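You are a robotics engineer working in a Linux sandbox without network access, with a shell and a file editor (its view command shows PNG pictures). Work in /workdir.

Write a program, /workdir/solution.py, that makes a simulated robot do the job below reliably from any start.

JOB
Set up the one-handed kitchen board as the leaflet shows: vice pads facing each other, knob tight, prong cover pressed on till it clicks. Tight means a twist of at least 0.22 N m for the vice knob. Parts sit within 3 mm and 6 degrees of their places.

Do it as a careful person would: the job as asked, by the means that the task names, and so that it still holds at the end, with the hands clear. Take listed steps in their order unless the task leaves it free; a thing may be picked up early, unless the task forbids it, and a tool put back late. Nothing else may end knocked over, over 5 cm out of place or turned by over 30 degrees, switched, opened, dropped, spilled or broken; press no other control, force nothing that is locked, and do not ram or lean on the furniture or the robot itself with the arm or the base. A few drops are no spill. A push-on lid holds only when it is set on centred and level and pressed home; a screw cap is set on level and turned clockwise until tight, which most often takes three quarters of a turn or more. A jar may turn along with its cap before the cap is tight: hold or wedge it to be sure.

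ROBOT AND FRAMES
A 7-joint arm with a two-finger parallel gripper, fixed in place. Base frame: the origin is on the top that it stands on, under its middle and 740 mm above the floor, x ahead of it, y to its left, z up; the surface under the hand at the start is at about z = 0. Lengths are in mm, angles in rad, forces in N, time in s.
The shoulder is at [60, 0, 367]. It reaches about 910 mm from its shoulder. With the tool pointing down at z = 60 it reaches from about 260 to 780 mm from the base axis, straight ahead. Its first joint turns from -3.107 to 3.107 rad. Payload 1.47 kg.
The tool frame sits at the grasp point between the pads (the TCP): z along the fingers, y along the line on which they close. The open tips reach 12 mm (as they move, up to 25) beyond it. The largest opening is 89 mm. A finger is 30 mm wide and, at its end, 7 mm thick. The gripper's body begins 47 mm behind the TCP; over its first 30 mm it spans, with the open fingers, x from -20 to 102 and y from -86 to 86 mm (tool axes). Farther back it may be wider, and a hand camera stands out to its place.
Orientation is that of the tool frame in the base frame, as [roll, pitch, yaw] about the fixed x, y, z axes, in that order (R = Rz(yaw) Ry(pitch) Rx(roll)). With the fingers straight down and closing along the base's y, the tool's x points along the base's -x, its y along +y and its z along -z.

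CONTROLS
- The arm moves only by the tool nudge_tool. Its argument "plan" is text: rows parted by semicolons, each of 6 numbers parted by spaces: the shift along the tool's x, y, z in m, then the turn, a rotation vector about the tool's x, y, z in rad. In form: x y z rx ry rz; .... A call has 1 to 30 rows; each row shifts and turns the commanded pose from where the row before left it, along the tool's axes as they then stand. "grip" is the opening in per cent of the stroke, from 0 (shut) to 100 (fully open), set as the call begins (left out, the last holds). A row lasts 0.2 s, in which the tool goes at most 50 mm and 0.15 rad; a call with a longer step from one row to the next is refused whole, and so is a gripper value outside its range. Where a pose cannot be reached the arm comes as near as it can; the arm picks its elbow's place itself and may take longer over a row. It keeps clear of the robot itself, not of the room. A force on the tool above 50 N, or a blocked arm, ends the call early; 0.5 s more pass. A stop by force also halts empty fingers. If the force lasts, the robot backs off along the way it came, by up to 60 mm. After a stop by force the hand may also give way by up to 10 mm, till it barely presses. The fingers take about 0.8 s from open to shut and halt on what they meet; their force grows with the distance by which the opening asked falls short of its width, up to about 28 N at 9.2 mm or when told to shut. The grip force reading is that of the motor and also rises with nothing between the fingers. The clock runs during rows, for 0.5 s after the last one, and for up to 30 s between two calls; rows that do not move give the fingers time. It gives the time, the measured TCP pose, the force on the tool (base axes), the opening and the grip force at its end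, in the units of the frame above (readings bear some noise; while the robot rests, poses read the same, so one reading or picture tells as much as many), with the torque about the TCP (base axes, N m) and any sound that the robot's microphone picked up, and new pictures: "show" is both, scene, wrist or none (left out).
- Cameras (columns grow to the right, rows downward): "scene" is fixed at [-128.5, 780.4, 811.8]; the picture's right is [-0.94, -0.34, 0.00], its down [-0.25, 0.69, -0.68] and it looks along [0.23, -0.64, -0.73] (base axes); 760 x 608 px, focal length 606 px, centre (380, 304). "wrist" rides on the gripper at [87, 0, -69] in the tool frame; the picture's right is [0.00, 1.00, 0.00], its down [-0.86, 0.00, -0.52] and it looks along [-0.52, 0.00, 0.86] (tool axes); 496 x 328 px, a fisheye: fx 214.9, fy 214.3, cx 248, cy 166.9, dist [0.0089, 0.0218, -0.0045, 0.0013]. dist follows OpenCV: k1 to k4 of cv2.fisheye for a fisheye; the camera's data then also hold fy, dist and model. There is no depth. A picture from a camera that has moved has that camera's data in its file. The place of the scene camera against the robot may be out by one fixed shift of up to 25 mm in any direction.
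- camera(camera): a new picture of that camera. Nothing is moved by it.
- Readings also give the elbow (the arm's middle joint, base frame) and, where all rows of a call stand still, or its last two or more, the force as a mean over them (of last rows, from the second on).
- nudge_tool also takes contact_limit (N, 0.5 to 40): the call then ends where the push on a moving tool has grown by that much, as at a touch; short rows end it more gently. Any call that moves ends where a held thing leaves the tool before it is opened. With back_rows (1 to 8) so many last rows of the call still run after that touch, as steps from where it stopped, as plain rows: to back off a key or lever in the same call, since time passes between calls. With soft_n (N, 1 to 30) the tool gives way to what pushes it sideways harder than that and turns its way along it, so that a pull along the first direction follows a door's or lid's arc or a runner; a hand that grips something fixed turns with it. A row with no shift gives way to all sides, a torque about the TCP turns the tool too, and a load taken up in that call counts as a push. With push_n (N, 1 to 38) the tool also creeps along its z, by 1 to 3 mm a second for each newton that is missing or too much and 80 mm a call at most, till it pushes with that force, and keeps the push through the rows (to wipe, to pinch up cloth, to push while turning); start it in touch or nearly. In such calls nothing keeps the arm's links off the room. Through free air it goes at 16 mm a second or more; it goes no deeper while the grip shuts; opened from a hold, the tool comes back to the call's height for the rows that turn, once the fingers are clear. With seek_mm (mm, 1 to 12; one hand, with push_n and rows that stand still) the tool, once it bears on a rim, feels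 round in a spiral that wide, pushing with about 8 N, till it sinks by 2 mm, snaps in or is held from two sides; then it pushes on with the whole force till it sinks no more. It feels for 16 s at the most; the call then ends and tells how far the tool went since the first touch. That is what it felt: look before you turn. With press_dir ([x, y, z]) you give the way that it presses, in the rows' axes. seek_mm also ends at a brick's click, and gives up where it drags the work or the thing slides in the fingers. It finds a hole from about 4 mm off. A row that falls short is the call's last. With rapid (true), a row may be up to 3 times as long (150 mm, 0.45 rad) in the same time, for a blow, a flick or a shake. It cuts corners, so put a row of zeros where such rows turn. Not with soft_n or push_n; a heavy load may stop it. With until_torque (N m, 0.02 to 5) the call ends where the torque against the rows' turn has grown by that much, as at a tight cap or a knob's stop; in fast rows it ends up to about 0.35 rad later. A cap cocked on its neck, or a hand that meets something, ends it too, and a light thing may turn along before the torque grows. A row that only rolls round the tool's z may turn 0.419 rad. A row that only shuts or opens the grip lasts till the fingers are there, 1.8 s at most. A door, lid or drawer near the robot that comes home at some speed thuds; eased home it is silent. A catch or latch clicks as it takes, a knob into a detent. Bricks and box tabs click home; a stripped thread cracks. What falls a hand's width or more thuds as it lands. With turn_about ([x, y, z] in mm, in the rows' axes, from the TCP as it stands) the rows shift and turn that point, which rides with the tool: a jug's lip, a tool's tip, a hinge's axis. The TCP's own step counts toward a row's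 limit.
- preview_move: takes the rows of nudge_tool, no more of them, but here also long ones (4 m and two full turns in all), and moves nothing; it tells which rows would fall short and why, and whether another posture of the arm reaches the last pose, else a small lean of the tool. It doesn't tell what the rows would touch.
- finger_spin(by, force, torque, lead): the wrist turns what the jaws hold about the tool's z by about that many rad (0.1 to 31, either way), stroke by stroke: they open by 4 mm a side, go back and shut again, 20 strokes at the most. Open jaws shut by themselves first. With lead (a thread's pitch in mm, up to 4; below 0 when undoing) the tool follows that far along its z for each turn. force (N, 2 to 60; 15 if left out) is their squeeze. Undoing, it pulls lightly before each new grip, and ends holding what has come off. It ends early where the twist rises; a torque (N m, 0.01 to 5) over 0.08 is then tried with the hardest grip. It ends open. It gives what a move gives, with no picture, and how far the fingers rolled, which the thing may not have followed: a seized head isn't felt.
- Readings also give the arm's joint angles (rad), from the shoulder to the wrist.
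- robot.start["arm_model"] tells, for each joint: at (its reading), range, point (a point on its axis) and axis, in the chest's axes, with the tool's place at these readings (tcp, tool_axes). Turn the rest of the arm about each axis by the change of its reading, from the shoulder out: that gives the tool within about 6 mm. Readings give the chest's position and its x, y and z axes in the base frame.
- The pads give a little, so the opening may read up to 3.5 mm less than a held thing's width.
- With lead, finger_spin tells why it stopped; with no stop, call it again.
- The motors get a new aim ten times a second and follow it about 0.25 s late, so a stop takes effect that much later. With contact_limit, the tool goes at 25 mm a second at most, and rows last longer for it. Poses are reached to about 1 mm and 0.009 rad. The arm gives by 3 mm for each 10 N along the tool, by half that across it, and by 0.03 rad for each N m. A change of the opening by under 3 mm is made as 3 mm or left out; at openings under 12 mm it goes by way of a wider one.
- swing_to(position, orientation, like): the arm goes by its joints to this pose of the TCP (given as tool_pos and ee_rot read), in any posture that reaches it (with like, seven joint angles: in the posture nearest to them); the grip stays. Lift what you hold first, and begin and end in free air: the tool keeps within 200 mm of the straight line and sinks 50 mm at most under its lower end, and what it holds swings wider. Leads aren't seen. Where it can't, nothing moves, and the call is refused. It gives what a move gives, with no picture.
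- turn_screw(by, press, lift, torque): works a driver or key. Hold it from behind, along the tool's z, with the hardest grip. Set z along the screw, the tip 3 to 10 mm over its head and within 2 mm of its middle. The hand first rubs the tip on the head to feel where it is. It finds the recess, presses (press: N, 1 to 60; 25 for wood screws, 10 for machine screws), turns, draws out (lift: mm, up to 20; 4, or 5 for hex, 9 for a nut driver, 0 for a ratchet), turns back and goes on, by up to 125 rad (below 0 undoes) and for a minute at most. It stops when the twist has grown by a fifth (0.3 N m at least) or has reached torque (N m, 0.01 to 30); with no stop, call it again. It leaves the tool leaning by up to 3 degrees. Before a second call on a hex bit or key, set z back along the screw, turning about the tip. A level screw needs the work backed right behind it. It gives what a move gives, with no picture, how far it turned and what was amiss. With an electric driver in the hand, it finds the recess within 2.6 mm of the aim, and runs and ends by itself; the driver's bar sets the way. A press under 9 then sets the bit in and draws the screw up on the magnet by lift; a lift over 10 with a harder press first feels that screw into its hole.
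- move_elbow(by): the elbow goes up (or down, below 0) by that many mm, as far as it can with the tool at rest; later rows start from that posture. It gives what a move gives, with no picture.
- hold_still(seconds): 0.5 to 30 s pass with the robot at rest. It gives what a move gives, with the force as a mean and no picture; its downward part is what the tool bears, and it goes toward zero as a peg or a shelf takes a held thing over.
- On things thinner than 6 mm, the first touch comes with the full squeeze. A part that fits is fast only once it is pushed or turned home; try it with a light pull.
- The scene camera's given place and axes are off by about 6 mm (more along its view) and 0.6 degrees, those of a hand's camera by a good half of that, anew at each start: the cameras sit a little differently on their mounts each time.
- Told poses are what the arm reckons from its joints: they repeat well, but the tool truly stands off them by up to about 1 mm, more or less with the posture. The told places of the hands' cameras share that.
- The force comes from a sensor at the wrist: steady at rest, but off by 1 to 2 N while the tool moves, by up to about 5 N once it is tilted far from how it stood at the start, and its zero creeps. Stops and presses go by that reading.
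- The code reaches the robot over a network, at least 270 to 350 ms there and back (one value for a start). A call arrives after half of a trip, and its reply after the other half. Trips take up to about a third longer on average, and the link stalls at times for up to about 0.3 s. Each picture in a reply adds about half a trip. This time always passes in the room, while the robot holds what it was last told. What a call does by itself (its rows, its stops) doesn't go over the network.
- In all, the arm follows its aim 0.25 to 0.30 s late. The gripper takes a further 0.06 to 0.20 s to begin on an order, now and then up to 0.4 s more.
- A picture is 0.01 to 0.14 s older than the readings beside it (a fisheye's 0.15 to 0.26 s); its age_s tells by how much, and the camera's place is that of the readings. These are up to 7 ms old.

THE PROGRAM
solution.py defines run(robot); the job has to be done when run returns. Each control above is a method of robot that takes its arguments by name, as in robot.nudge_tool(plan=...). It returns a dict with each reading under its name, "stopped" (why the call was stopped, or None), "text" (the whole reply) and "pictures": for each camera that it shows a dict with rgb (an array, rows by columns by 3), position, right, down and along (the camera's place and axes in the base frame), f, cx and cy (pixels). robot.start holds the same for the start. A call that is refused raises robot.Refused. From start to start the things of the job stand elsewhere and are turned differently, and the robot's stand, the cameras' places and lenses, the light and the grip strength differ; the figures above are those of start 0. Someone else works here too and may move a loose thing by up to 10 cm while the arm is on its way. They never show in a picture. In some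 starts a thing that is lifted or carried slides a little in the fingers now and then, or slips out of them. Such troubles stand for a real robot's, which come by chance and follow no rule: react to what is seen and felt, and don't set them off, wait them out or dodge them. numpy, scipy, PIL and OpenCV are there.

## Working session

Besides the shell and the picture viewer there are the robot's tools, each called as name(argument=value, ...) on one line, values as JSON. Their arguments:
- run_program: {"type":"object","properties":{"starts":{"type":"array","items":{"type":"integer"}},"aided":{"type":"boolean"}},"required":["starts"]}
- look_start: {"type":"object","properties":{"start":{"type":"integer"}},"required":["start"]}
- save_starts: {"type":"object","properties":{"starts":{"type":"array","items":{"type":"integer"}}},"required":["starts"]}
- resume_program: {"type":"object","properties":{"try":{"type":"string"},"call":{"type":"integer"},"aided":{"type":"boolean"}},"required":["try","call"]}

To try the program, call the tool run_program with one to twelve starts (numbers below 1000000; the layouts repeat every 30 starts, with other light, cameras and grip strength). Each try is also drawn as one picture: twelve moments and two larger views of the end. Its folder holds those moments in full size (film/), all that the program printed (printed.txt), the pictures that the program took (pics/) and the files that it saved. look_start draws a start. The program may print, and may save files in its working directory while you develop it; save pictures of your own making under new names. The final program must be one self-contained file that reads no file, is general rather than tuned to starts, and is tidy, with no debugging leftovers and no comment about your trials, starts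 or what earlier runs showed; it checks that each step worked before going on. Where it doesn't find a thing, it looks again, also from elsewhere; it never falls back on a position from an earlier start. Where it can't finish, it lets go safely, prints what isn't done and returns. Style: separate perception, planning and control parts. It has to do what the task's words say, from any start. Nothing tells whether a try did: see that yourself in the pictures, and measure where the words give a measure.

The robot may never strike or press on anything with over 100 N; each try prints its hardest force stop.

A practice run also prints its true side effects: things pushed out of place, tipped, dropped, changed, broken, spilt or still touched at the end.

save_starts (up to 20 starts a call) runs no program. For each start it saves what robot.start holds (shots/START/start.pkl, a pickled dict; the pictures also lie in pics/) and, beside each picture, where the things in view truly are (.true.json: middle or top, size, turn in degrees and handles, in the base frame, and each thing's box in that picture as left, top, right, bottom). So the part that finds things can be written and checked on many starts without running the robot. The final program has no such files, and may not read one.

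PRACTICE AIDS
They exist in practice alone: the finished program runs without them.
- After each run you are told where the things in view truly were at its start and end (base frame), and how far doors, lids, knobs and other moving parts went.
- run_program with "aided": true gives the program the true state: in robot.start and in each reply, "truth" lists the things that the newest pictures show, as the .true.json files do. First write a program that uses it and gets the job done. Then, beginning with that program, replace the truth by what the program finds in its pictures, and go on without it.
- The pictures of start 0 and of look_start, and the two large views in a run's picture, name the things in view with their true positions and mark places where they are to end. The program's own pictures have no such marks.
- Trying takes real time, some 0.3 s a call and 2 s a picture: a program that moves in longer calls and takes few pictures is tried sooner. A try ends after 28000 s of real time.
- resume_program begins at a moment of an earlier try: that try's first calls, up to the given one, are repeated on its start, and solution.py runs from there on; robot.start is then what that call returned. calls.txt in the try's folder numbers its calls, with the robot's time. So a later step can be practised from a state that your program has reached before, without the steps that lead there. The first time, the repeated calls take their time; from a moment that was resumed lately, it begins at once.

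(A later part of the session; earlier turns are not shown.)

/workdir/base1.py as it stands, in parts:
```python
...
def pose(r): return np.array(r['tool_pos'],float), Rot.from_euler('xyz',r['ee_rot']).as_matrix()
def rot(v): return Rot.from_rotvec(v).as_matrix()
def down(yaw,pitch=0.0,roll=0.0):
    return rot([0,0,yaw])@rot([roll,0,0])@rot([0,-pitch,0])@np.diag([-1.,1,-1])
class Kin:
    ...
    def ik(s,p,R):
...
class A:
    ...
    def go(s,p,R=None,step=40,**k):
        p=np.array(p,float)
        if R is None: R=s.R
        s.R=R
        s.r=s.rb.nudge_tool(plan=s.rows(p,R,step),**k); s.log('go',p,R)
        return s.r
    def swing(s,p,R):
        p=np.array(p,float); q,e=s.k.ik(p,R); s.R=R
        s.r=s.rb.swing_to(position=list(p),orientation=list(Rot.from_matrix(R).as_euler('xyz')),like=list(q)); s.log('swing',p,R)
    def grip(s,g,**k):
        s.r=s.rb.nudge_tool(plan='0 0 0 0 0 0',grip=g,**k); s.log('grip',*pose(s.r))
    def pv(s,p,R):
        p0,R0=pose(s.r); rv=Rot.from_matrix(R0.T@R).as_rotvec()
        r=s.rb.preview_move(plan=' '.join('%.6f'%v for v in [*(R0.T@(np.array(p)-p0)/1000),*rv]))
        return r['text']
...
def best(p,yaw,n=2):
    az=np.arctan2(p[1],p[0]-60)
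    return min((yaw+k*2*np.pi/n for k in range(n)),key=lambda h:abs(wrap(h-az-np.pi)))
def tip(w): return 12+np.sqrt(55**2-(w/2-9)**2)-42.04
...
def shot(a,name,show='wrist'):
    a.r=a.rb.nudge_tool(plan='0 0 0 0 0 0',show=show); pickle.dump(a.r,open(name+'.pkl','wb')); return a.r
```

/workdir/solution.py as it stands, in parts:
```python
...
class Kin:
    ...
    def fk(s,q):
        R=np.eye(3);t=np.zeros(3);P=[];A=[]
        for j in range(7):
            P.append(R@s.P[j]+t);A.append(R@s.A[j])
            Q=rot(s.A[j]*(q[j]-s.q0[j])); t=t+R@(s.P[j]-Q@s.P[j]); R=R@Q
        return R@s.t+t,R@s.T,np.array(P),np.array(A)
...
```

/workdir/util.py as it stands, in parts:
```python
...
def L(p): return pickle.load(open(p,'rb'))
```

```bash
cd /workdir; grep -n 'stopped\|out of\|block' runs/008_start7/printed.txt | cut -c1-260; python3 -c "
from util import *
d='runs/008_start7/'
ims=[cv2.resize(L(d+f'{k}.pkl')['pictures']['wrist']['rgb'][::-1,::-1,::-1][90:260,124:372],None,fx=2,fy=2,interpolation=cv2.INTER_CUBIC) for k in ('LG','PH','P','P2','K','B1')]
ims=[np.clip(i*1.5,0,255).astype(np.uint8) for i in ims[:5]]+ims[5:]
sc=[L(d+f'{k}.pkl')['pictures']['scene']['rgb'][:450,8:752,::-1] for k in ('K','B0')]
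cv2.imwrite('v/a.png',np.vstack([np.hstack(ims[:3]),np.hstack(ims[3:]),np.hstack(sc)]))
"
```

```text
29:go [290. -70.  10.] err [ 0.1  0.1 43. ] [-0.003  0.001 -0.   ] F [0.0, -1.2, 1.5] w 5.8 0.0 t 58.7 q [-0.27  0.18 -0.05  3.01 -0.11 -0.05  0.13] ['stops so far: 1, the hardest at 50 N', 'stopped in row 1: the force on the tool passed its limit at 50 N (the
33:go [290.  40.  10.] err [ 0.1  0.1 43. ] [ 0.002  0.001 -0.002] F [-0.3, -0.1, 1.3] w 6.1 0.2 t 64.0 q [ 0.16  0.18 -0.14  3.01 -0.49 -0.06  0.86] ['stops so far: 1, the hardest at 50 N', "stopped in row 1: the force on the tool changed by as much as was as
37:go [260. 160.  10.] err [ 0.3 -0.1 42.9] [ 0.006 -0.    -0.005] F [-0.2, -0.1, 2.1] w 6.1 0.1 t 69.3 q [ 0.36  0.22  0.08  2.9  -0.85  0.02  1.64] ['stops so far: 2, the hardest at 50 N', 'stopped in row 1: the force on the tool passed its limit at 50 N (th
41:go [ 330. -180.   10.] err [ 0.  -0.9 15.1] [0.003 0.003 0.003] F [0.1, 0.0, 0.9] w 6.1 0.1 t 77.2 q [-0.65  0.42  0.01  2.7  -0.19  0.02 -0.1 ] ['stops so far: 2, the hardest at 50 N', "stopped in row 2: the force on the tool changed by as much as was aske
45:go [300. 250.  10.] err [ 0.5 -1.2 15. ] [-0.003  0.003  0.002] F [-0.1, -0.5, 1.2] w 5.8 0.0 t 85.2 q [ 0.43  0.47  0.21  2.58 -0.78  0.14  1.74] ['stops so far: 2, the hardest at 50 N', "stopped in row 2: the force on the tool changed by as much as was as
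49:go [310.  20.  80.] err [-7.8  7.3  3.8] [ 0.038  0.228 -0.133] F [-0.3, 0.0, 0.4] w 88.6 0.2 t 93.7 q [ 1.35  0.77 -1.23  3.15 -0.74 -0.89  1.15] ["out of reach, approached as far as the arm can: row 4 (row 4: the arm would meet the robot's body; short by 
55:go [330.   0. 120.] err [-1.   0.9  0. ] [ 0.005 -0.005  0.229] F [0.2, -0.3, 0.5] w 88.6 0.1 t 111.0 q [ 1.19  1.31 -1.54  2.63 -1.67 -1.33  3.06] ['out of reach, approached as far as the arm can: row 11 (row 11: joint 7 at its end (1 is at the shoulder); 
57:go [300. 130. 100.] err [ 35.2 -76.9  -9.2] [ 0.415 -0.007  0.007] F [-0.2, -1.2, -0.4] w 26.3 0.0 t 115.8 q [ 0.85  1.11 -1.19  2.58 -1.54 -1.4   3.06] ['out of reach, approached as far as the arm can: row 2 (row 2: joint 7 at its end (1 is at the shoulder
```

View /workdir/v/a.png

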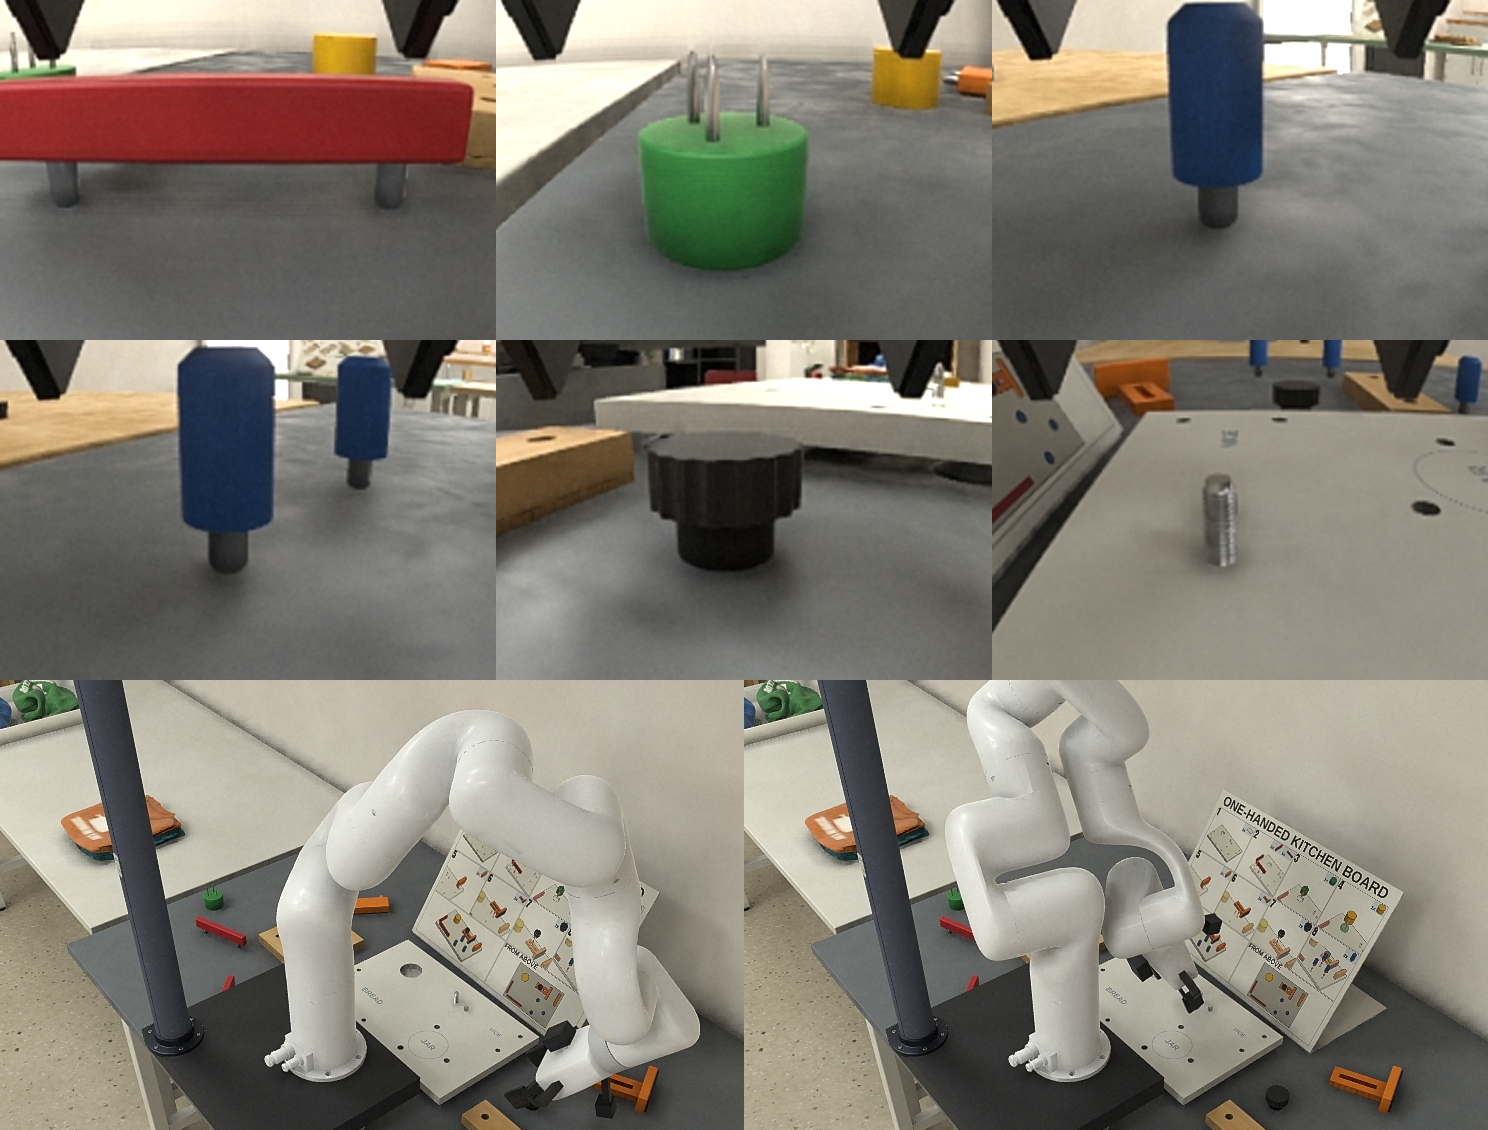

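```bash
cd /workdir; cat base1.py > solution.py; cat >> solution.py <<'E'
def raw(a,rows,**k):
    a.r=a.rb.nudge_tool(plan=';'.join(' '.join('%.6f'%v for v in r) for r in rows),**k); p,R=pose(a.r)
    ex=[l for l in a.r['text'].split('\n') if l.split(':')[0] not in ('t','tool_pos','ee_rot','ft_force','moment','grip_width','gripper_force','joint angles','elbow','chest position','chest axes') and not l.startswith('joints allow')]
    print('raw',p,a.r['ee_rot'],'F',a.r['ft_force'],a.r['moment'],a.r['grip_width'],a.r['t'],ex)
def run(robot):
    a=A(robot); pi=np.pi; T=robot.start
    a.swing([300,300,330],down(pi)); a.swing([300,60,150],down(pi))
    Z=[0]*6
    for d in (0,.3,.3,.3,.3,.3,-.3,-.3,-.3,-.3,-.3,2,2,-2,-2,20,-20): raw(a,[[d/1000,0,0,0,0,0]])
    for d in (.3,.3,.3,-.3,-.3,-.3,5,5,-5,-5): raw(a,[[0,d/1000,0,0,0,0]])
    for d in (5,5,5,5,-5,-5,-5,-5): raw(a,[[0,0,d/1000,0,0,0]])
    for d in (.003,.003,.003,-.003,-.003,-.003,.03,-.03): raw(a,[[0,0,0,0,0,d]])
    a.grip(0); a.go([290,40,62])
    raw(a,[[0,0,.001,0,0,0]]*15,contact_limit=3)
    raw(a,[Z]*3)
    raw(a,[[0,0,.001,0,0,0],Z,Z]);raw(a,[[0,0,.001,0,0,0],Z,Z]);raw(a,[[0,0,.001,0,0,0],Z,Z])
    raw(a,[[0,0,-.006,0,0,0],Z,Z])
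    raw(a,[Z]*15,push_n=10)
    raw(a,[Z]*15,push_n=30)
    raw(a,[[0,0,-.006,0,0,0],Z,Z])
    raw(a,[[0,0,.0005,0,0,0]]*20,contact_limit=20)
    raw(a,[[0,0,-.03,0,0,0],Z,Z])
    print(a.r)
    a.swing([300,130,130],down(pi/2)); a.grip(30)
    for z in (45,60,80):
        for x in (200,195,190,185,180,175,170):
            t=a.pv([x,130,z],down(pi/2)); print(z,x,t[-150:])
            if 'every' not in t: break
    a.swing([300,130,130],down(-pi/2)); a.grip(14)
    for z in (45,60,80):
        for x in (200,195,190,185,180,175,170):
            t=a.pv([x,130,z],down(-pi/2)); print(z,x,t[-150:])
            if 'every' not in t: break
E
```

```text
(no output)
```

run_program(starts=[7])

```text
start 7: the program ran to its end; ended at 93 s after 81 calls; force stops 0; side effects: none; picture: runs/009_start7/film.png
truly, at the start (base frame, mm): long bread guard middle [136.0, 461.0, 17.0], turned -71.0 degrees; short bread guard middle [50.0, 293.0, 17.0], turned 45.0 degrees; prong holder middle [184.0, 575.0, 23.0], turned 80.0 degrees; fixed vice jaw middle [431.0, 369.0, 10.0], turned -33.0 degrees; sliding vice jaw middle [437.0, -272.0, 17.0], turned -65.0 degrees; jar peg middle [237.0, -395.0, 27.0], turned -103.0 degrees; jar peg middle [324.0, -396.0, 27.0], turned 4.0 degrees; jar peg middle [141.0, -239.0, 27.0], turned -24.0 degrees; prong cover middle [367.0, 459.0, 19.0], turned -82.0 degrees; vice knob middle [302.0, -212.0, 14.0], turned -34.0 degrees; leaflet middle [532.0, 37.0, 133.0], turned -92.0 degrees; parts block middle [265.0, 340.0, 10.0], turned -90.0 degrees; one-handed kitchen board middle [290.0, 40.0, 26.0], turned -90.0 degrees
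truly, at the end (base frame, mm): long bread guard middle [136.0, 461.0, 17.0], turned -71.0 degrees; short bread guard middle [50.0, 293.0, 17.0], turned 45.0 degrees; prong holder middle [184.0, 575.0, 23.0], turned 80.0 degrees; fixed vice jaw middle [431.0, 369.0, 10.0], turned -33.0 degrees; sliding vice jaw middle [437.0, -272.0, 17.0], turned -65.0 degrees; jar peg middle [237.0, -395.0, 27.0], turned -103.0 degrees; jar peg middle [324.0, -396.0, 27.0], turned 4.0 degrees; jar peg middle [141.0, -239.0, 27.0], turned -24.0 degrees; vice knob middle [302.0, -212.0, 14.0], turned -34.0 degrees; one-handed kitchen board middle [290.0, 40.0, 26.0], turned -90.0 degrees; parts block middle [265.0, 340.0, 10.0], turned -90.0 degrees; leaflet middle [532.0, 37.0, 133.0], turned -92.0 degrees; parts block middle [215.0, -245.0, 10.0], turned -90.0 degrees
s: [0.192, -0.03, -0.024, 3.065, -0.03, 0.106, 0.195]\nelbow: [103.1, 7.0, 661.1]\njoints allow a turn about the tool's z of: [2.967, -3.316]\nchest position: [0.0, 0.0, 367.0]\nchest axes: [[1.0, 0.0, 0.0], [0.0, 1.0, 0.0], [0.0, 0.0, 1.0]]", 't': 76.5, 'tool_pos': [289.6, 40.3, 82.1], 'ee_rot': [3.14, 0.0, 0.0], 'ft_force': [0.3, 0.0, 0.0], 'mean force': [-0.13, -0.12, 0.22], 'moment': [0.01, 0.04, 0.01], 'grip_width': 0.0, 'gripper_force': 22.7, 'joint angles': [0.192, -0.03, -0.024, 3.065, -0.03, 0.106, 0.195], 'elbow': [103.1, 7.0, 661.1], "joints allow a turn about the tool's z of": [2.967, -3.316], 'chest position': [0.0, 0.0, 367.0], 'chest axes': [[1.0, 0.0, 0.0], [0.0, 1.0, 0.0], [0.0, 0.0, 1.0]], 'pictures': {}}
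swing [300. 130. 130.] err [-0.2  0.3  0.3] [ 0.    -0.002  0.005] F [0.5, -0.2, -0.1] w 0.0 22.7 t 79.7 q [ 0.48 -0.19  0.02  2.95  0.01  0.39  2.06] 
grip [299.7 130.  130. ] err [0. 0. 0.] [0. 0. 0.] F [0.3, -0.1, 0.2] w 26.6 0.0 t 81.0 q [ 0.48 -0.19  0.02  2.95  0.01  0.39  2.06] 
45 200 by 5.0 mm and 0.0 rad; no clear posture reaches the last pose from here; it does with the tool turned by [-0.192, 0.192, 0.0] rad about the base axes)
60 200 by 4.0 mm and 0.0 rad; no clear posture reaches the last pose from here; it does with the tool turned by [-0.192, 0.192, 0.0] rad about the base axes)
80 200 every row is in reach
80 195 every row is in reach
80 190 every row is in reach
80 185 every row is in reach
80 180 would fall short: row 1 (row 1: the arm would meet the robot's body; short by 11.0 mm and 0.0 rad; another posture of the arm reaches the last pose)
swing [300. 130. 130.] err [-0.4 -0.2  0.1] [ 0.    -0.     0.001] F [0.4, -0.2, 0.2] w 26.6 0.1 t 87.6 q [ 0.5  -0.19 -0.    2.95 -0.    0.39 -1.08] 
grip [299.6 129.8 130.1] err [0. 0. 0.] [0. 0. 0.] F [0.4, -0.2, 0.0] w 11.9 0.0 t 89.0 q [ 0.5  -0.19 -0.    2.95 -0.    0.39 -1.07] 
45 200 every row is in reach
45 195 every row is in reach
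45 190 rt by 9.0 mm and 0.0 rad; no clear posture reaches the last pose from here; it does with the tool turned by [0.0, 0.262, 0.0] rad about the base axes)
60 200 every row is in reach
60 195 t by 17.0 mm and 0.0 rad; no clear posture reaches the last pose from here; it does with the tool turned by [0.0, 0.262, 0.0] rad about the base axes)
80 200 every row is in reach
80 195 every row is in reach
80 190 every row is in reach
80 185 every row is in reach
80 180 every row is in reach
80 175 every row is in reach
80 170 every row is in reach
```

```bash
cd /workdir; head -58 runs/009_start7/printed.txt | cut -c1-250 | sed 's/stopped in row/SIR/'
```

```text
swing [300. 300. 330.] err [ 0.1  0.2 -0.7] [-0.002 -0.     0.001] F [0.6, -0.3, 0.0] w 88.9 0.0 t 4.7 q [ 0.86 -0.28  0.04  2.33  0.01  1.1   0.89] 
swing [300.  60. 150.] err [ 0.4 -0.5  0.4] [-0.    -0.     0.003] F [0.2, 0.0, 0.1] w 88.9 0.0 t 6.5 q [ 0.24 -0.39  0.    3.02  0.    0.51  0.24] 
raw [300.   60.5 149.6] [3.14, 0.0, 0.003] F [0.3, 0.1, 0.3] [0.0, 0.04, 0.01] 88.9 7.5 ['mean force: [0.18, 0.07, 0.16]']
raw [300.   60.5 149.6] [3.14, 0.0, 0.003] F [0.0, 0.0, 0.1] [0.0, -0.01, 0.0] 88.9 8.5 []
raw [300.6  59.7 149.6] [3.14, 0.0, 0.003] F [0.2, 0.0, 0.2] [0.01, 0.03, 0.01] 88.9 9.5 []
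raw [300.6  59.8 149.6] [3.14, 0.0, 0.003] F [0.1, 0.0, 0.1] [0.01, 0.01, 0.0] 88.9 10.5 []
raw [300.6  59.8 149.6] [3.14, 0.0, 0.003] F [0.2, 0.0, 0.3] [0.0, 0.04, 0.01] 88.9 11.5 []
raw [301.2  60.5 149.6] [3.14, 0.0, 0.003] F [0.2, 0.0, 0.3] [0.0, 0.03, 0.0] 88.9 12.5 []
raw [301.2  60.5 149.7] [3.14, 0.0, 0.003] F [0.3, 0.1, 0.0] [-0.01, 0.05, 0.0] 88.9 13.5 []
raw [301.2  60.4 149.7] [3.14, 0.0, 0.003] F [0.4, -0.1, 0.0] [0.02, 0.06, 0.0] 88.9 14.5 []
raw [300.6  59.8 149.5] [3.14, 0.0, 0.001] F [0.1, 0.0, 0.0] [0.01, 0.01, 0.0] 88.9 15.5 []
raw [300.6  59.9 149.4] [3.14, 0.0, 0.003] F [0.2, 0.0, -0.1] [0.01, 0.03, 0.0] 88.9 16.5 []
raw [299.9  60.3 149.6] [3.14, 0.0, 0.003] F [0.2, 0.1, -0.1] [-0.01, 0.03, 0.01] 88.9 17.5 []
raw [302.3  59.8 149.2] [3.14, 0.0, 0.001] F [0.1, 0.0, 0.0] [0.0, 0.02, 0.01] 88.9 18.5 []
raw [303.8  60.  149.7] [3.14, 0.0, 0.003] F [0.3, -0.3, 0.0] [0.06, 0.04, 0.0] 88.9 19.5 []
raw [302.1  60.  150.1] [3.14, 0.0, 0.003] F [0.0, -0.2, 0.0] [0.04, 0.0, 0.0] 88.9 20.5 []
raw [299.8  60.4 150.1] [3.14, 0.0, 0.003] F [0.0, -0.3, 0.2] [0.05, 0.0, 0.0] 88.9 21.5 []
raw [320.5  59.8 149.4] [3.14, 0.002, 0.001] F [0.1, -0.2, 0.1] [0.04, 0.02, 0.0] 88.9 22.5 []
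raw [299.7  60.3 149.7] [3.138, -0.002, 0.003] F [0.0, 0.0, -0.1] [0.0, 0.0, 0.01] 88.9 23.5 []
raw [299.9  60.3 149.6] [3.14, 0.0, 0.003] F [0.1, -0.1, 0.0] [0.03, 0.02, 0.01] 88.9 24.4 []
raw [299.9  60.3 149.6] [3.14, 0.0, 0.003] F [0.2, -0.1, 0.1] [0.03, 0.03, 0.0] 88.9 25.4 []
raw [300.1  58.6 149.5] [3.14, 0.0, 0.001] F [0.2, -0.3, 0.2] [0.04, 0.02, 0.01] 88.9 26.4 []
raw [300.1  58.6 149.6] [3.14, 0.0, 0.003] F [0.1, -0.2, 0.2] [0.03, 0.01, 0.01] 88.9 27.4 []
raw [300.   60.2 149.6] [3.14, 0.0, 0.003] F [0.0, 0.0, 0.0] [0.0, 0.0, 0.0] 88.9 28.4 []
raw [300.   60.1 149.6] [3.14, 0.0, 0.003] F [0.0, -0.1, 0.0] [0.02, 0.0, 0.01] 88.9 29.4 []
raw [299.5  55.  149.5] [3.14, 0.0, 0.001] F [0.2, 0.1, 0.2] [-0.01, 0.03, 0.0] 88.9 30.4 []
raw [299.9  50.3 149.5] [3.14, 0.0, 0.001] F [0.2, -0.1, 0.0] [0.0, 0.03, 0.01] 88.9 31.4 []
raw [300.1  55.  149.7] [3.138, 0.0, 0.003] F [0.4, -0.1, 0.0] [0.03, 0.04, 0.0] 88.9 32.4 []
raw [299.5  59.7 149.9] [3.138, 0.0, 0.003] F [0.3, -0.3, 0.5] [0.05, 0.04, 0.01] 88.9 33.4 []
raw [299.5  60.  145.2] [3.14, 0.0, 0.003] F [0.2, -0.1, 0.3] [0.02, 0.02, 0.0] 88.9 34.4 []
raw [299.9  59.7 139.7] [3.138, 0.0, 0.003] F [0.2, -0.2, 0.3] [0.02, 0.04, 0.01] 88.9 35.4 []
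raw [300.3  60.  135.1] [3.14, 0.0, 0.003] F [0.3, 0.0, 0.3] [0.01, 0.04, 0.01] 88.9 36.4 []
raw [299.6  59.9 130.1] [3.14, 0.0, 0.003] F [0.0, -0.2, -0.1] [0.04, 0.01, 0.01] 88.9 37.4 []
raw [299.7  59.8 135. ] [3.14, 0.0, 0.003] F [0.0, -0.3, 0.1] [0.06, 0.0, 0.0] 88.9 38.4 []
raw [300.   60.  140.3] [3.14, 0.0, 0.003] F [-0.1, -0.5, 0.2] [0.07, -0.02, 0.0] 88.9 39.4 []
raw [299.7  59.8 145.3] [3.14, 0.0, 0.003] F [0.3, -0.3, 0.0] [0.05, 0.04, 0.01] 88.9 40.4 []
raw [300.   59.7 149.9] [3.14, -0.002, 0.003] F [0.0, -0.1, -0.1] [0.03, 0.01, -0.01] 88.9 41.4 []
raw [300.2  59.8 150. ] [3.14, 0.0, -0.007] F [0.1, -0.2, 0.1] [0.04, 0.02, 0.0] 88.9 42.4 []
raw [300.2  59.7 150. ] [3.14, 0.0, -0.006] F [0.2, -0.2, 0.0] [0.04, 0.01, 0.0] 88.9 43.4 []
raw [300.2  59.7 150. ] [3.14, 0.0, -0.006] F [0.1, -0.1, 0.0] [0.03, 0.01, 0.0] 88.9 44.4 []
raw [300.2  59.7 150. ] [3.14, 0.0, -0.006] F [0.0, -0.3, 0.0] [0.05, 0.0, 0.0] 88.9 45.4 []
raw [300.2  59.7 150. ] [3.14, 0.0, -0.006] F [0.3, -0.4, 0.0] [0.06, 0.04, 0.0] 88.9 46.4 []
raw [300.2  59.7 150. ] [3.14, 0.0, 0.003] F [0.0, 0.0, -0.2] [0.0, 0.0, 0.0] 88.9 47.4 []
raw [300.2  59.8 150. ] [3.14, 0.0, -0.026] F [0.1, 0.0, -0.1] [0.01, 0.02, 0.0] 88.9 48.4 []
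raw [300.2  59.7 149.9] [3.14, 0.0, 0.0] F [0.3, 0.0, 0.0] [0.0, 0.04, 0.0] 88.9 49.4 []
grip [300.2  59.7 149.8] err [0. 0. 0.] [0. 0. 0.] F [0.3, -0.2, -0.2] w 0.0 22.4 t 51.2 q [ 0.24 -0.39  0.01  3.02  0.    0.51  0.24] 
go [290.  40.  62.] err [-0.2  0.5  0. ] [-0.002  0.002  0.   ] F [0.3, 0.0, -0.2] w 0.0 22.4 t 52.6 q [ 0.18  0.11 -0.02  3.04 -0.04 -0.01  0.2 ] 
raw [290.   40.7  52.4] [3.14, 0.0, 0.0] F [0.2, -0.5, 0.0] [0.07, 0.04, 0.01] 0.0 55.7 ["SIR 12: the force on the tool changed by as much as was asked; the commanded pose now lies on the row's line, as far along as the tool got"]
raw [289.8  40.7  52.4] [3.14, 0.0, 0.0] F [0.4, -0.4, 0.1] [0.07, 0.05, 0.01] 0.0 57.1 ['mean force: [0.31, -0.39, 0.16]']
raw [289.9  40.7  52.3] [3.14, 0.0, 0.0] F [-0.4, -0.5, 3.4] [0.06, 0.05, 0.0] 0.0 58.5 ['mean force: [-0.44, -0.59, 3.47]']
raw [289.9  40.7  52.3] [3.14, 0.0, 0.0] F [-1.1, -0.8, 6.9] [0.08, 0.09, 0.01] 0.0 59.9 ['mean force: [-1.23, -0.75, 7.02]']
raw [289.9  40.7  52.3] [3.14, 0.0, 0.0] F [-1.9, -0.8, 10.7] [0.05, 0.11, 0.02] 0.0 61.3 ['mean force: [-2.03, -0.9, 10.5]']
raw [290.   40.5  55.3] [3.14, 0.0, 0.0] F [0.4, -0.1, 0.0] [0.02, 0.07, 0.0] 0.0 62.7 ['mean force: [0.39, -0.16, 0.11]']
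raw [290.   40.6  52.4] [3.14, 0.0, 0.0] F [-2.2, -0.7, 10.9] [0.0, 0.11, 0.01] 0.0 66.5 ['mean force: [-2.07, -0.61, 9.66]']
raw [290.1  40.6  52.3] [3.14, 0.0, 0.0] F [-6.6, -1.5, 31.6] [0.01, 0.22, -0.01] 0.0 70.3 ['mean force: [-6.41, -1.45, 29.65]']
raw [291.1  40.7  52.4] [3.14, -0.002, 0.0] F [0.1, -0.6, 11.2] [0.04, 0.16, 0.01] 0.0 71.7 ['mean force: [-0.22, -0.64, 10.79]']
raw [290.7  40.7  52.8] [3.14, 0.0, 0.0] F [0.4, -0.4, -0.2] [0.07, 0.02, 0.0] 0.0 75.1 ["SIR 13: the force on the tool changed by as much as was asked; the commanded pose now lies on the row's line, as far along as the tool got"]
raw [289.6  40.3  82.1] [3.14, 0.0, 0.0] F [0.3, 0.0, 0.0] [0.01, 0.04, 0.01] 0.0 76.5 ['mean force: [-0.13, -0.12, 0.22]']
```

```bash
cd /workdir; cat >> base1.py <<'E'
def extra(r): return [l[:170] for l in r['text'].split('\n') if l.split(':')[0] not in ('t','tool_pos','ee_rot','ft_force','moment','grip_width','gripper_force','joint angles','elbow','chest position','chest axes','mean force') and not l.startswith('joints allow')]
def raw(a,rows,**k):
    a.r=a.rb.nudge_tool(plan=';'.join(' '.join('%.6f'%v for v in r) for r in rows),**k); p,R=pose(a.r)
    print('raw',p,a.r['ee_rot'],'F',a.r['ft_force'],a.r['moment'],a.r['grip_width'],a.r['t'],extra(a.r))
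Z=[0]*6
def goc(a,p,R=None,step=40,**k):
    # rows from the commanded pose
    p=np.array(p,float); R=a.R if R is None else R
    p0,R0=a.cmd; rv=Rot.from_matrix(R0.T@R).as_rotvec()
    n=int(max(1,np.ceil(np.linalg.norm(p-p0)/step),np.ceil(np.linalg.norm(rv)/.14))); out=[];Rc=R0
    for i in range(n):
        out.append([*(Rc.T@(p-p0)/n/1000),*(rv/n)]); Rc=Rc@rot(rv/n)
    raw(a,out,**k); a.cmd=(p,R); a.R=R
    if 'stopped in' in a.r['text'] or 'out of reach' in a.r['text']: a.cmd=(pose(a.r)[0],R)
def sw(a,p,R): a.swing(p,R); a.cmd=(np.array(p,float),R)
E
cat base1.py > solution.py; cat >> solution.py <<'E'
def run(robot):
    a=A(robot); pi=np.pi; T=robot.start
    sw(a,[300,300,330],down(pi))
    for g in (13.5,):
      for y in (130,180):
        for h in (-pi/2,pi/2):
            sw(a,[260,y,130],down(h)); a.grip(g); goc(a,[215,y,90]); out=[]
            for z in (55,62,66,70,74,78,90):
                lo,hi=140,215
                for i in range(5):
                    m=(lo+hi)/2
                    if 'every' in a.pv([m,y,z],down(h)): hi=m
                    else: lo=m
                out.append((z,round(hi)))
            print('MAP',g,y,round(h,1),out,a.pv([lo,y,z],down(h))); goc(a,[260,y,130])
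    def W(u,v,z): return np.array([290+v,40-u,z])
    def pick(c,h,w,zt):
        sw(a,[c[0],c[1],200],down(h)); goc(a,[c[0],c[1],zt+tip(w)+40],grip=min(100,(w+24)/.89)); goc(a,[c[0],c[1],zt+tip(w)],step=15); a.grip(0); goc(a,[c[0],c[1],200])
    def put(key,p,h,w,z,depth,F=25):
        sw(a,[p[0],p[1],200],down(h)); goc(a,[p[0],p[1],z+depth+20]); goc(a,[p[0],p[1],z+depth+4]); shot(a,key+'0'); print('--',key,'expect',z)
        goc(a,[p[0],p[1],z-3],step=1,contact_limit=4)
        if pose(a.r)[0][2]>z+depth-3: raw(a,[Z]*5,push_n=F,seek_mm=4)
        else: raw(a,[Z]*10,push_n=F)
        a.cmd=(pose(a.r)[0],a.R); a.grip(min(100,(w+16)/.89)); goc(a,[p[0],p[1],200]); print('TRUTH',[t for t in shot(a,key+'1','both')['truth'] if t['foot_top_z'][0]>5 or 'board' in t['name']])
    pick([136,461],best([136,461],np.radians(-71)),12,26)
    put('LG',W(-85.5,-94,0),-pi/2,12,26+15+tip(12),13)
    pick([184,575],1.36+pi,40,15)
    put('PH',W(-95,55,0),pi,40,15+16+tip(40),12)
    pick([367,459],1.+pi,48,15)
    put('PC',W(-95,55,0),pi,48,15+28+tip(48),26,F=30)
E
```

```text
(no output)
```

run_program(starts=[7], aided=true)

```text
start 7: the program crashed; ended at 155 s after 199 calls; force stops 0; side effects: ob cover is still touched; picture: runs/010_start7/film.png
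truly, at the start (base frame, mm): long bread guard middle [136.0, 461.0, 17.0], turned -71.0 degrees; short bread guard middle [50.0, 293.0, 17.0], turned 45.0 degrees; prong holder middle [184.0, 575.0, 23.0], turned 80.0 degrees; fixed vice jaw middle [431.0, 369.0, 10.0], turned -33.0 degrees; sliding vice jaw middle [437.0, -272.0, 17.0], turned -65.0 degrees; jar peg middle [237.0, -395.0, 27.0], turned -103.0 degrees; jar peg middle [324.0, -396.0, 27.0], turned 4.0 degrees; jar peg middle [141.0, -239.0, 27.0], turned -24.0 degrees; prong cover middle [367.0, 459.0, 19.0], turned -82.0 degrees; vice knob middle [302.0, -212.0, 14.0], turned -34.0 degrees; leaflet middle [532.0, 37.0, 133.0], turned -92.0 degrees; parts block middle [265.0, 340.0, 10.0], turned -90.0 degrees; one-handed kitchen board middle [290.0, 40.0, 26.0], turned -90.0 degrees
truly, at the end (base frame, mm): long bread guard middle [196.0, 125.0, 32.0], turned -90.0 degrees; short bread guard middle [50.0, 293.0, 17.0], turned 45.0 degrees; prong holder middle [345.0, 136.0, 39.0], turned 2.0 degrees; fixed vice jaw middle [431.0, 369.0, 10.0], turned -33.0 degrees; sliding vice jaw middle [437.0, -272.0, 17.0], turned -65.0 degrees; jar peg middle [237.0, -395.0, 27.0], turned -103.0 degrees; jar peg middle [324.0, -396.0, 27.0], turned 4.0 degrees; jar peg middle [141.0, -239.0, 27.0], turned -24.0 degrees; prong cover middle [345.0, 135.0, 76.0], turned -144.0 degrees; vice knob middle [302.0, -212.0, 14.0], turned -34.0 degrees; one-handed kitchen board middle [290.0, 40.0, 26.0], turned -90.0 degrees; leaflet middle [532.0, 37.0, 133.0], turned -92.0 degrees; parts block middle [265.0, 340.0, 10.0], turned -90.0 degrees; parts block middle [215.0, -245.0, 10.0], turned -90.0 degrees
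7.0 []
TRUTH [{'name': 'long bread guard', 'centre': [196.0, 125.0, 32.0], 'size': [120.0, 12.0, 33.0], 'yaw': -90.0, 'tilt': 0, 'foot_top_z': [15.0, 48.0]}, {'name': 'prong holder', 'centre': [345.0, 136.0, 39.0], 'size': [40.0, 40.0, 45.0], 'yaw': 2.0, 'tilt': 0, 'foot_top_z': [16.0, 61.0]}, {'name': 'one-handed kitchen board', 'centre': [290.0, 40.0, 26.0], 'size': [340.0, 220.0, 51.0], 'yaw': -90.0, 'tilt': 0, 'foot_top_z': [0.0, 51.0]}]
swing [367. 459. 200.] err [ 0.2  0.2 -0.2] [-0.    -0.     0.002] F [0.2, -0.3, 0.2] w 56.5 0.0 t 140.4 q [ 1.    0.42 -0.02  1.87  0.01  0.86 -0.03] 
raw [367.4 459.2  77.8] [-3.14, 0.0, 1.0] F [0.3, -0.1, 0.1] [0.01, 0.05, 0.0] 72.4 142.8 []
raw [367.5 459.1  38.3] [-3.14, 0.0, 1.0] F [0.4, -0.4, 0.2] [0.07, 0.04, 0.01] 72.4 144.2 []
grip [367.  458.7  38. ] err [0. 0. 0.] [0. 0. 0.] F [0.1, -0.2, -0.1] w 47.2 28.0 t 146.3 q [ 0.98  0.76  0.    1.87  0.    0.52 -0.02] 
raw [367.3 459.7 199.8] [-3.14, 0.0, 1.0] F [0.2, 0.1, -0.2] [-0.01, 0.03, 0.01] 47.2 148.9 []
swing [345. 135. 200.] err [-0.4  0.2 -0.8] [-0.002 -0.002 -0.   ] F [0.4, -0.2, -0.1] w 47.2 26.5 t 151.0 q [ 0.44 -0.3   0.01  2.76  0.    0.68  0.44] 
raw [345.4 135.1 112. ] [3.14, -0.002, 0.0] F [0.2, -0.2, 0.0] [0.04, 0.02, 0.0] 47.2 152.4 []
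raw [345.3 134.8  95.5] [3.14, 0.0, 0.002] F [0.3, -0.1, 0.0] [0.02, 0.04, 0.0] 47.2 153.4 []
-- PC expect 65.87502622129182
Traceback (most recent call last):
  File "solution.py", line 113, in run
    put('PC',W(-95,55,0),pi,48,15+28+tip(48),26,F=30)
    ~~~^^^^^^^^^^^^^^^^^^^^^^^^^^^^^^^^^^^^^^^^^^^^^^
  File "solution.py", line 104, in put
    goc(a,[p[0],p[1],z-3],step=1,contact_limit=4)
    ~~~^^^^^^^^^^^^^^^^^^^^^^^^^^^^^^^^^^^^^^^^^^
  File "solution.py", line 81, in goc
    raw(a,out,**k); a.cmd=(p,R); a.R=R
    ~~~^^^^^^^^^^^
  File "solution.py", line 71, in raw
    a.r=a.rb.nudge_tool(plan=';'.join(' '.join('%.6f'%v for v in r) for r in rows),**k); p,R=pose(a.r)
        ~~~~~~~~~~~~~~~^^^^^^^^^^^^^^^^^^^^^^^^^^^^^^^^^^^^^^^^^^^^^^^^^^^^^^^^^^^^^^^^
Refused: the rows must be a list of 1 to 30 entries
```

```bash
cd /workdir; grep MAP runs/010_start7/printed.txt; grep -A4 '^--' runs/010_start7/printed.txt | cut -c1-420
```

```text
MAP 13.5 130 -1.6 [(55, 206), (62, 208), (66, 208), (70, 208), (74, 208), (78, 208), (90, 213)] would fall short: row 1 (row 1: the arm would meet the robot's body; short by 4.0 mm and 0.0 rad; another posture of the arm reaches the last pose)
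MAP 13.5 130 1.6 [(55, 208), (62, 208), (66, 210), (70, 210), (74, 210), (78, 210), (90, 213)] would fall short: row 1 (row 1: the arm would meet the robot's body; short by 4.0 mm and 0.0 rad; another posture of the arm reaches the last pose)
MAP 13.5 180 -1.6 [(55, 196), (62, 194), (66, 189), (70, 175), (74, 170), (78, 166), (90, 156)] would fall short: row 1 (row 1: the arm would meet the robot's body; short by 5.0 mm and 0.0 rad; no clear posture reaches the last pose from here)
MAP 13.5 180 1.6 [(55, 196), (62, 194), (66, 185), (70, 175), (74, 170), (78, 166), (90, 156)] would fall short: row 1 (row 1: the arm would meet the robot's body; short by 5.0 mm and 0.0 rad; no clear posture reaches the last pose from here)
-- LG expect 65.87812087098393
raw [196.1 125.4  67.4] [3.141, 0.001, 1.573] F [0.3, 0.1, -0.2] [0.0, 0.04, 0.0] 11.9 99.2 ["stopped in row 18: the force on the tool changed by as much as was asked; the commanded pose now lies on the row's line, as far along as the tool got"]
raw [196.1 126.   64.4] [3.136, -0.005, 1.57] F [-2.0, -3.1, 37.8] [-0.02, 0.14, 0.02] 11.9 101.4 ["out of reach, approached as far as the arm can: row 2 (row 2: the arm would meet the robot's body; short by 0.0 mm and 0.0 rad)"]
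grip [195.6 125.9  64.2] err [0. 0. 0.] [0. 0. 0.] F [0.6, -0.2, 0.4] w 28.1 0.1 t 103.8 q [ 2.97 -0.12 -2.66  3.03 -1.54  0.05  0.27] 
raw [196.2 124.8 195.8] [3.138, -0.002, 1.569] F [0.3, -0.5, -0.2] [0.08, 0.03, 0.0] 28.1 106.7 []
--
-- PH expect 54.84877434122992
raw [345.2 135.4  55.7] [-3.142, -0.002, 0.002] F [0.4, 0.0, 0.1] [0.03, 0.05, 0.0] 39.6 129.5 ["stopped in row 19: the force on the tool changed by as much as was asked; the commanded pose now lies on the row's line, as far along as the tool got"]
raw [346.  135.5  55.6] [-3.142, -0.004, 0.002] F [-4.4, -3.5, 22.6] [-0.02, 0.16, 0.0] 39.6 132.3 []
grip [345.9 135.5  55.8] err [0. 0. 0.] [0. 0. 0.] F [0.4, -0.3, 0.1] w 56.5 0.1 t 134.6 q [ 0.43  0.27  0.01  2.77 -0.03  0.1   0.46] 
raw [344.1 134.8 190.7] [-3.142, -0.002, 0.002] F [0.3, -0.1, 0.0] [0.01, 0.04, 0.0] 56.5 137.0 []
--
-- PC expect 65.87502622129182
Traceback (most recent call last):
```

```bash
cd /workdir; grep -n "" runs/010_start7/calls.txt | tail -3; cat base1.py > solution.py; cat >> solution.py <<'E'
def run(robot):
    a=A(robot); pi=np.pi; T=robot.start; a.cmd=(np.array([345,135,95.9]),down(pi)); a.R=down(pi)
    def W(u,v,z): return np.array([290+v,40-u,z])
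    def pick(c,R,w,z):
        sw(a,[c[0],c[1],200],R); goc(a,[c[0],c[1],z+40],grip=min(100,(w+24)/.89)); goc(a,[c[0],c[1],z],step=15); a.grip(0); shot(a,'pick%d'%w,'both'); goc(a,[c[0],c[1],200])
    def tr(key): print('TRUTH',[(t['name'],t['centre'],t['yaw'],t['tilt'],t['foot_top_z']) for t in shot(a,key+'1','both')['truth'] if t['foot_top_z'][0]>5 or 'board' in t['name']])
    def put(key,p,R,w,z,depth,F=25):
        sw(a,[p[0],p[1],200],R); goc(a,[p[0],p[1],z+depth+20]); goc(a,[p[0],p[1],z+depth+4]); shot(a,key+'0','both'); print('--',key,'expect',z)
        goc(a,[p[0],p[1],z-3],step=1.2,contact_limit=4)
        dn=list(R.T@[0,0,-1.])
        if pose(a.r)[0][2]>z+depth-3: raw(a,[Z]*5,push_n=F,seek_mm=4,press_dir=dn)
        else: raw(a,[Z]*10,push_n=F,press_dir=dn)
        a.cmd=(pose(a.r)[0],a.R)
    def rel(key,w):
        a.grip(min(100,(w+16)/.89)); goc(a,[*a.cmd[0][:2],200]); tr(key)
    print('-- PC'); goc(a,[345,135,62],step=1.2,contact_limit=4)
    for F in (5,10,15,20,30): raw(a,[Z]*8,push_n=F)
    a.cmd=(pose(a.r)[0],a.R); rel('PC',48)
    # fixed jaw
    al=np.radians(35); pd=np.array([np.cos(np.radians(57)),np.sin(np.radians(57)),0])
    Rp=down(np.radians(57),al); c=np.array([431,369,0.]); g=c-pd*12+[0,0,24]
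    print('-- FJ',a.k.ik(g,Rp))
    pick(g,Rp,76,24)
    Ri=down(-pi/2,al-pi/2)
    # body centre at pick: 6.5 behind the box centre, z=11
    b=c-pd*6.5+[0,0,11]; bt=Rp.T@(b-g); p=W(150,60,28+17)-Ri@bt
    print('-- FJi',p,a.k.ik(p,Ri))
    sw(a,[350,300,330],down(pi)); sw(a,[350,-110,330],down(pi))
    put('FJ',p,Ri,76,p[2],13,F=10); rel('FJ',76)
    ax=np.array([np.cos(np.radians(-65)),np.sin(np.radians(-65)),0]); c=np.array([437,-272,0])-15*ax
    pick(c,down(np.radians(115)),34,2+tip(34))
    put('SJ',W(43-15,60,0),down(pi/2),34,30+tip(34),22,F=10); rel('SJ',34)
    pick([302,-212],down(2.4),36,13+tip(36))
    p=W(20,60,0); sw(a,[p[0],p[1],200],down(pi)); goc(a,[p[0],p[1],51+13+tip(36)+5]); shot(a,'K0','both'); print('-- K tip of stud at',51+13+tip(36))
    goc(a,[p[0],p[1],51+13+tip(36)-12],step=1,contact_limit=4)
E
```

```text
196:196 152.4 s nudge_tool
197:197 153.4 s nudge_tool
198:198 154.4 s nudge_tool
```

resume_program(try="runs/010_start7", call=198, aided=true)

```text
start 7: the program crashed; ended at 190 s after 16 calls; force stops 0; side effects: ob fixed is still touched; picture: runs/011_start7/film.png
truly, at the start (base frame, mm): long bread guard middle [136.0, 461.0, 17.0], turned -71.0 degrees; short bread guard middle [50.0, 293.0, 17.0], turned 45.0 degrees; prong holder middle [184.0, 575.0, 23.0], turned 80.0 degrees; fixed vice jaw middle [431.0, 369.0, 10.0], turned -33.0 degrees; sliding vice jaw middle [437.0, -272.0, 17.0], turned -65.0 degrees; jar peg middle [237.0, -395.0, 27.0], turned -103.0 degrees; jar peg middle [324.0, -396.0, 27.0], turned 4.0 degrees; jar peg middle [141.0, -239.0, 27.0], turned -24.0 degrees; prong cover middle [367.0, 459.0, 19.0], turned -82.0 degrees; vice knob middle [302.0, -212.0, 14.0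], turned -34.0 degrees; leaflet middle [532.0, 37.0, 133.0], turned -92.0 degrees; parts block middle [265.0, 340.0, 10.0], turned -90.0 degrees; one-handed kitchen board middle [290.0, 40.0, 26.0], turned -90.0 degrees
truly, at the end (base frame, mm): long bread guard middle [196.0, 125.0, 32.0], turned -90.0 degrees; short bread guard middle [50.0, 293.0, 17.0], turned 45.0 degrees; fixed vice jaw middle [431.0, 370.0, 184.0], turned -33.0 degrees; sliding vice jaw middle [437.0, -272.0, 17.0], turned -65.0 degrees; jar peg middle [237.0, -395.0, 27.0], turned -103.0 degrees; jar peg middle [324.0, -396.0, 27.0], turned 4.0 degrees; jar peg middle [141.0, -239.0, 27.0], turned -24.0 degrees; prong cover middle [345.0, 136.0, 48.0], turned -145.0 degrees; vice knob middle [302.0, -212.0, 14.0], turned -34.0 degrees; parts block middle [265.0, 340.0, 10.0], turned -90.0 degrees; leaflet middle [532.0, 37.0, 133.0], turned -92.0 degrees; one-handed kitchen board middle [290.0, 40.0, 26.0], turned -90.0 degrees
6.6] [3.14, 0.0, 0.001] F [-4.5, -1.3, 20.8] [-0.02, 0.23, 0.0] 47.2 170.1 ['heard: snap']
raw [346.6 135.6  61.8] [3.139, -0.005, 0.002] F [-5.4, -4.7, 28.9] [-0.13, 0.19, 0.03] 46.8 172.5 []
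grip [346.2 135.6  62.1] err [0. 0. 0.] [0. 0. 0.] F [0.4, 0.0, -0.1] w 64.1 0.0 t 174.8 q [ 0.44  0.24 -0.    2.78 -0.03  0.12  0.47] 
raw [344.8 134.9 189.6] [3.141, -0.004, 0.0] F [0.3, 0.1, 0.0] [-0.02, 0.04, 0.0] 64.1 176.4 []
TRUTH [('long bread guard', [196.0, 125.0, 32.0], -90.0, 0, [15.0, 48.0]), ('prong cover', [345.0, 136.0, 48.0], -145.0, 0, [29.0, 66.0]), ('one-handed kitchen board', [290.0, 40.0, 26.0], -90.0, 0, [0.0, 51.0])]
-- FJ (array([0.789, 0.698, 0.   , 2.067, 2.654, 0.253, 0.305]), np.float64(7.613441473795362e-08))
swing [424.5 358.9 200. ] err [ 0.   0.2 -0.4] [-0.003 -0.001 -0.   ] F [-0.5, -0.8, -0.8] w 64.1 0.2 t 180.5 q [ 0.91  0.2  -0.01  2.34  1.61  0.05  1.46] 
raw [424.7 359.3  64. ] [-3.138, 0.609, -2.145] F [0.0, -1.0, -0.6] [0.18, -0.06, 0.02] 88.9 182.9 []
raw [424.4 359.8  24.4] [-3.138, 0.61, -2.143] F [-0.5, -1.1, -0.5] [0.18, -0.09, 0.02] 88.9 184.3 []
grip [424.1 359.4  24.8] err [0. 0. 0.] [0. 0. 0.] F [-0.4, -0.9, -0.7] w 76.0 27.9 t 186.2 q [ 1.09  0.71 -0.28  2.11  2.5   0.35  0.62] 
raw [424.5 359.4 199.2] [-3.138, 0.61, -2.145] F [-0.1, -1.1, -1.0] [0.19, -0.03, 0.04] 76.0 190.0 []
-- FJi [ 350.  -123.    50.5] (array([-0.8  ,  0.683,  0.   ,  2.182,  0.669,  1.169, -2.933]), np.float64(1.618730122218173e-07))
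Traceback (most recent call last):
  File "solution.py", line 111, in run
    sw(a,[350,300,330],down(pi)); sw(a,[350,-110,330],down(pi))
    ~~^^^^^^^^^^^^^^^^^^^^^^^^^^
  File "solution.py", line 83, in sw
    def sw(a,p,R): a.swing(p,R); a.cmd=(np.array(p,float),R)
                   ~~~~~~~^^^^^
  File "solution.py", line 52, in swing
    s.r=s.rb.swing_to(position=list(p),orientation=list(Rot.from_matrix(R).as_euler('xyz')),like=list(q)); s.log('swing',p,R)
        ~~~~~~~~~~~~~^^^^^^^^^^^^^^^^^^^^^^^^^^^^^^^^^^^^^^^^^^^^^^^^^^^^^^^^^^^^^^^^^^^^^^^^^^^^^^^^^^^^
Refused: it found no way there; nothing moved
```

```bash
cd /workdir; d=$(ls -d runs/* | tail -1); echo $d; cat $d/printed.txt | sed 's/the force on the tool changed by.*//' | cut -c1-330 | grep -v '^raw.*\[\]$' | head -40
```

```text
runs/011_start7
-- PC
raw [345.5 135.3  67.8] [3.14, -0.002, 0.001] F [0.5, 0.0, 1.5] [0.02, 0.04, -0.01] 47.2 160.6 ["stopped in row 26: 
raw [345.5 135.5  66.6] [3.14, 0.0, 0.001] F [-4.5, -1.3, 20.8] [-0.02, 0.23, 0.0] 47.2 170.1 ['heard: snap']
grip [346.2 135.6  62.1] err [0. 0. 0.] [0. 0. 0.] F [0.4, 0.0, -0.1] w 64.1 0.0 t 174.8 q [ 0.44  0.24 -0.    2.78 -0.03  0.12  0.47] 
TRUTH [('long bread guard', [196.0, 125.0, 32.0], -90.0, 0, [15.0, 48.0]), ('prong cover', [345.0, 136.0, 48.0], -145.0, 0, [29.0, 66.0]), ('one-handed kitchen board', [290.0, 40.0, 26.0], -90.0, 0, [0.0, 51.0])]
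-- FJ (array([0.789, 0.698, 0.   , 2.067, 2.654, 0.253, 0.305]), np.float64(7.613441473795362e-08))
swing [424.5 358.9 200. ] err [ 0.   0.2 -0.4] [-0.003 -0.001 -0.   ] F [-0.5, -0.8, -0.8] w 64.1 0.2 t 180.5 q [ 0.91  0.2  -0.01  2.34  1.61  0.05  1.46] 
grip [424.1 359.4  24.8] err [0. 0. 0.] [0. 0. 0.] F [-0.4, -0.9, -0.7] w 76.0 27.9 t 186.2 q [ 1.09  0.71 -0.28  2.11  2.5   0.35  0.62] 
-- FJi [ 350.  -123.    50.5] (array([-0.8  ,  0.683,  0.   ,  2.182,  0.669,  1.169, -2.933]), np.float64(1.618730122218173e-07))
Traceback (most recent call last):
  File "solution.py", line 111, in run
    sw(a,[350,300,330],down(pi)); sw(a,[350,-110,330],down(pi))
    ~~^^^^^^^^^^^^^^^^^^^^^^^^^^
  File "solution.py", line 83, in sw
    def sw(a,p,R): a.swing(p,R); a.cmd=(np.array(p,float),R)
                   ~~~~~~~^^^^^
  File "solution.py", line 52, in swing
    s.r=s.rb.swing_to(position=list(p),orientation=list(Rot.from_matrix(R).as_euler('xyz')),like=list(q)); s.log('swing',p,R)
        ~~~~~~~~~~~~~^^^^^^^^^^^^^^^^^^^^^^^^^^^^^^^^^^^^^^^^^^^^^^^^^^^^^^^^^^^^^^^^^^^^^^^^^^^^^^^^^^^^
Refused: it found no way there; nothing moved
```

```bash
cd /workdir; tail -2 runs/011_start7/calls.txt; python3 - <<'E'
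s=open('solution.py').read()
i=s.index("    print('-- PC')"); j=s.index("    # fixed jaw")
s=s[:i]+s[j:]
s=s.replace("    pick(g,Rp,76,24)\n","").replace("    sw(a,[350,300,330],down(pi)); sw(a,[350,-110,330],down(pi))\n","""    def jsw(q1):
        q0=np.array(a.r['joint angles']); n=int(np.ceil(abs(q1-q0).max()/.7))
        for i in range(1,n+1):
            q=q0+(q1-q0)*i/n; t,Q,_,_=a.k.fk(q)
            a.r=robot.swing_to(position=list(t),orientation=list(Rot.from_matrix(Q).as_euler('xyz')),like=list(q)); print('jsw',q,np.array(a.r['joint angles'])-q,t,a.r['t'])
    jsw(a.k.ik(np.array([350,350,330.]),down(pi))[0]); jsw(a.k.ik(np.array([330,-150,330.]),down(pi))[0]); jsw(a.k.ik(np.array([p[0],p[1],200.]),Ri)[0])
""").replace("    pick(c,down(np.radians(115))","    jsw(a.k.ik(np.array([c[0],c[1],200.]),down(np.radians(115)))[0]); pick(c,down(np.radians(115))")
open('solution.py','w').write(s)
E
```

```text
212 187.2 s nudge_tool
213 190.0 s nudge_tool
```

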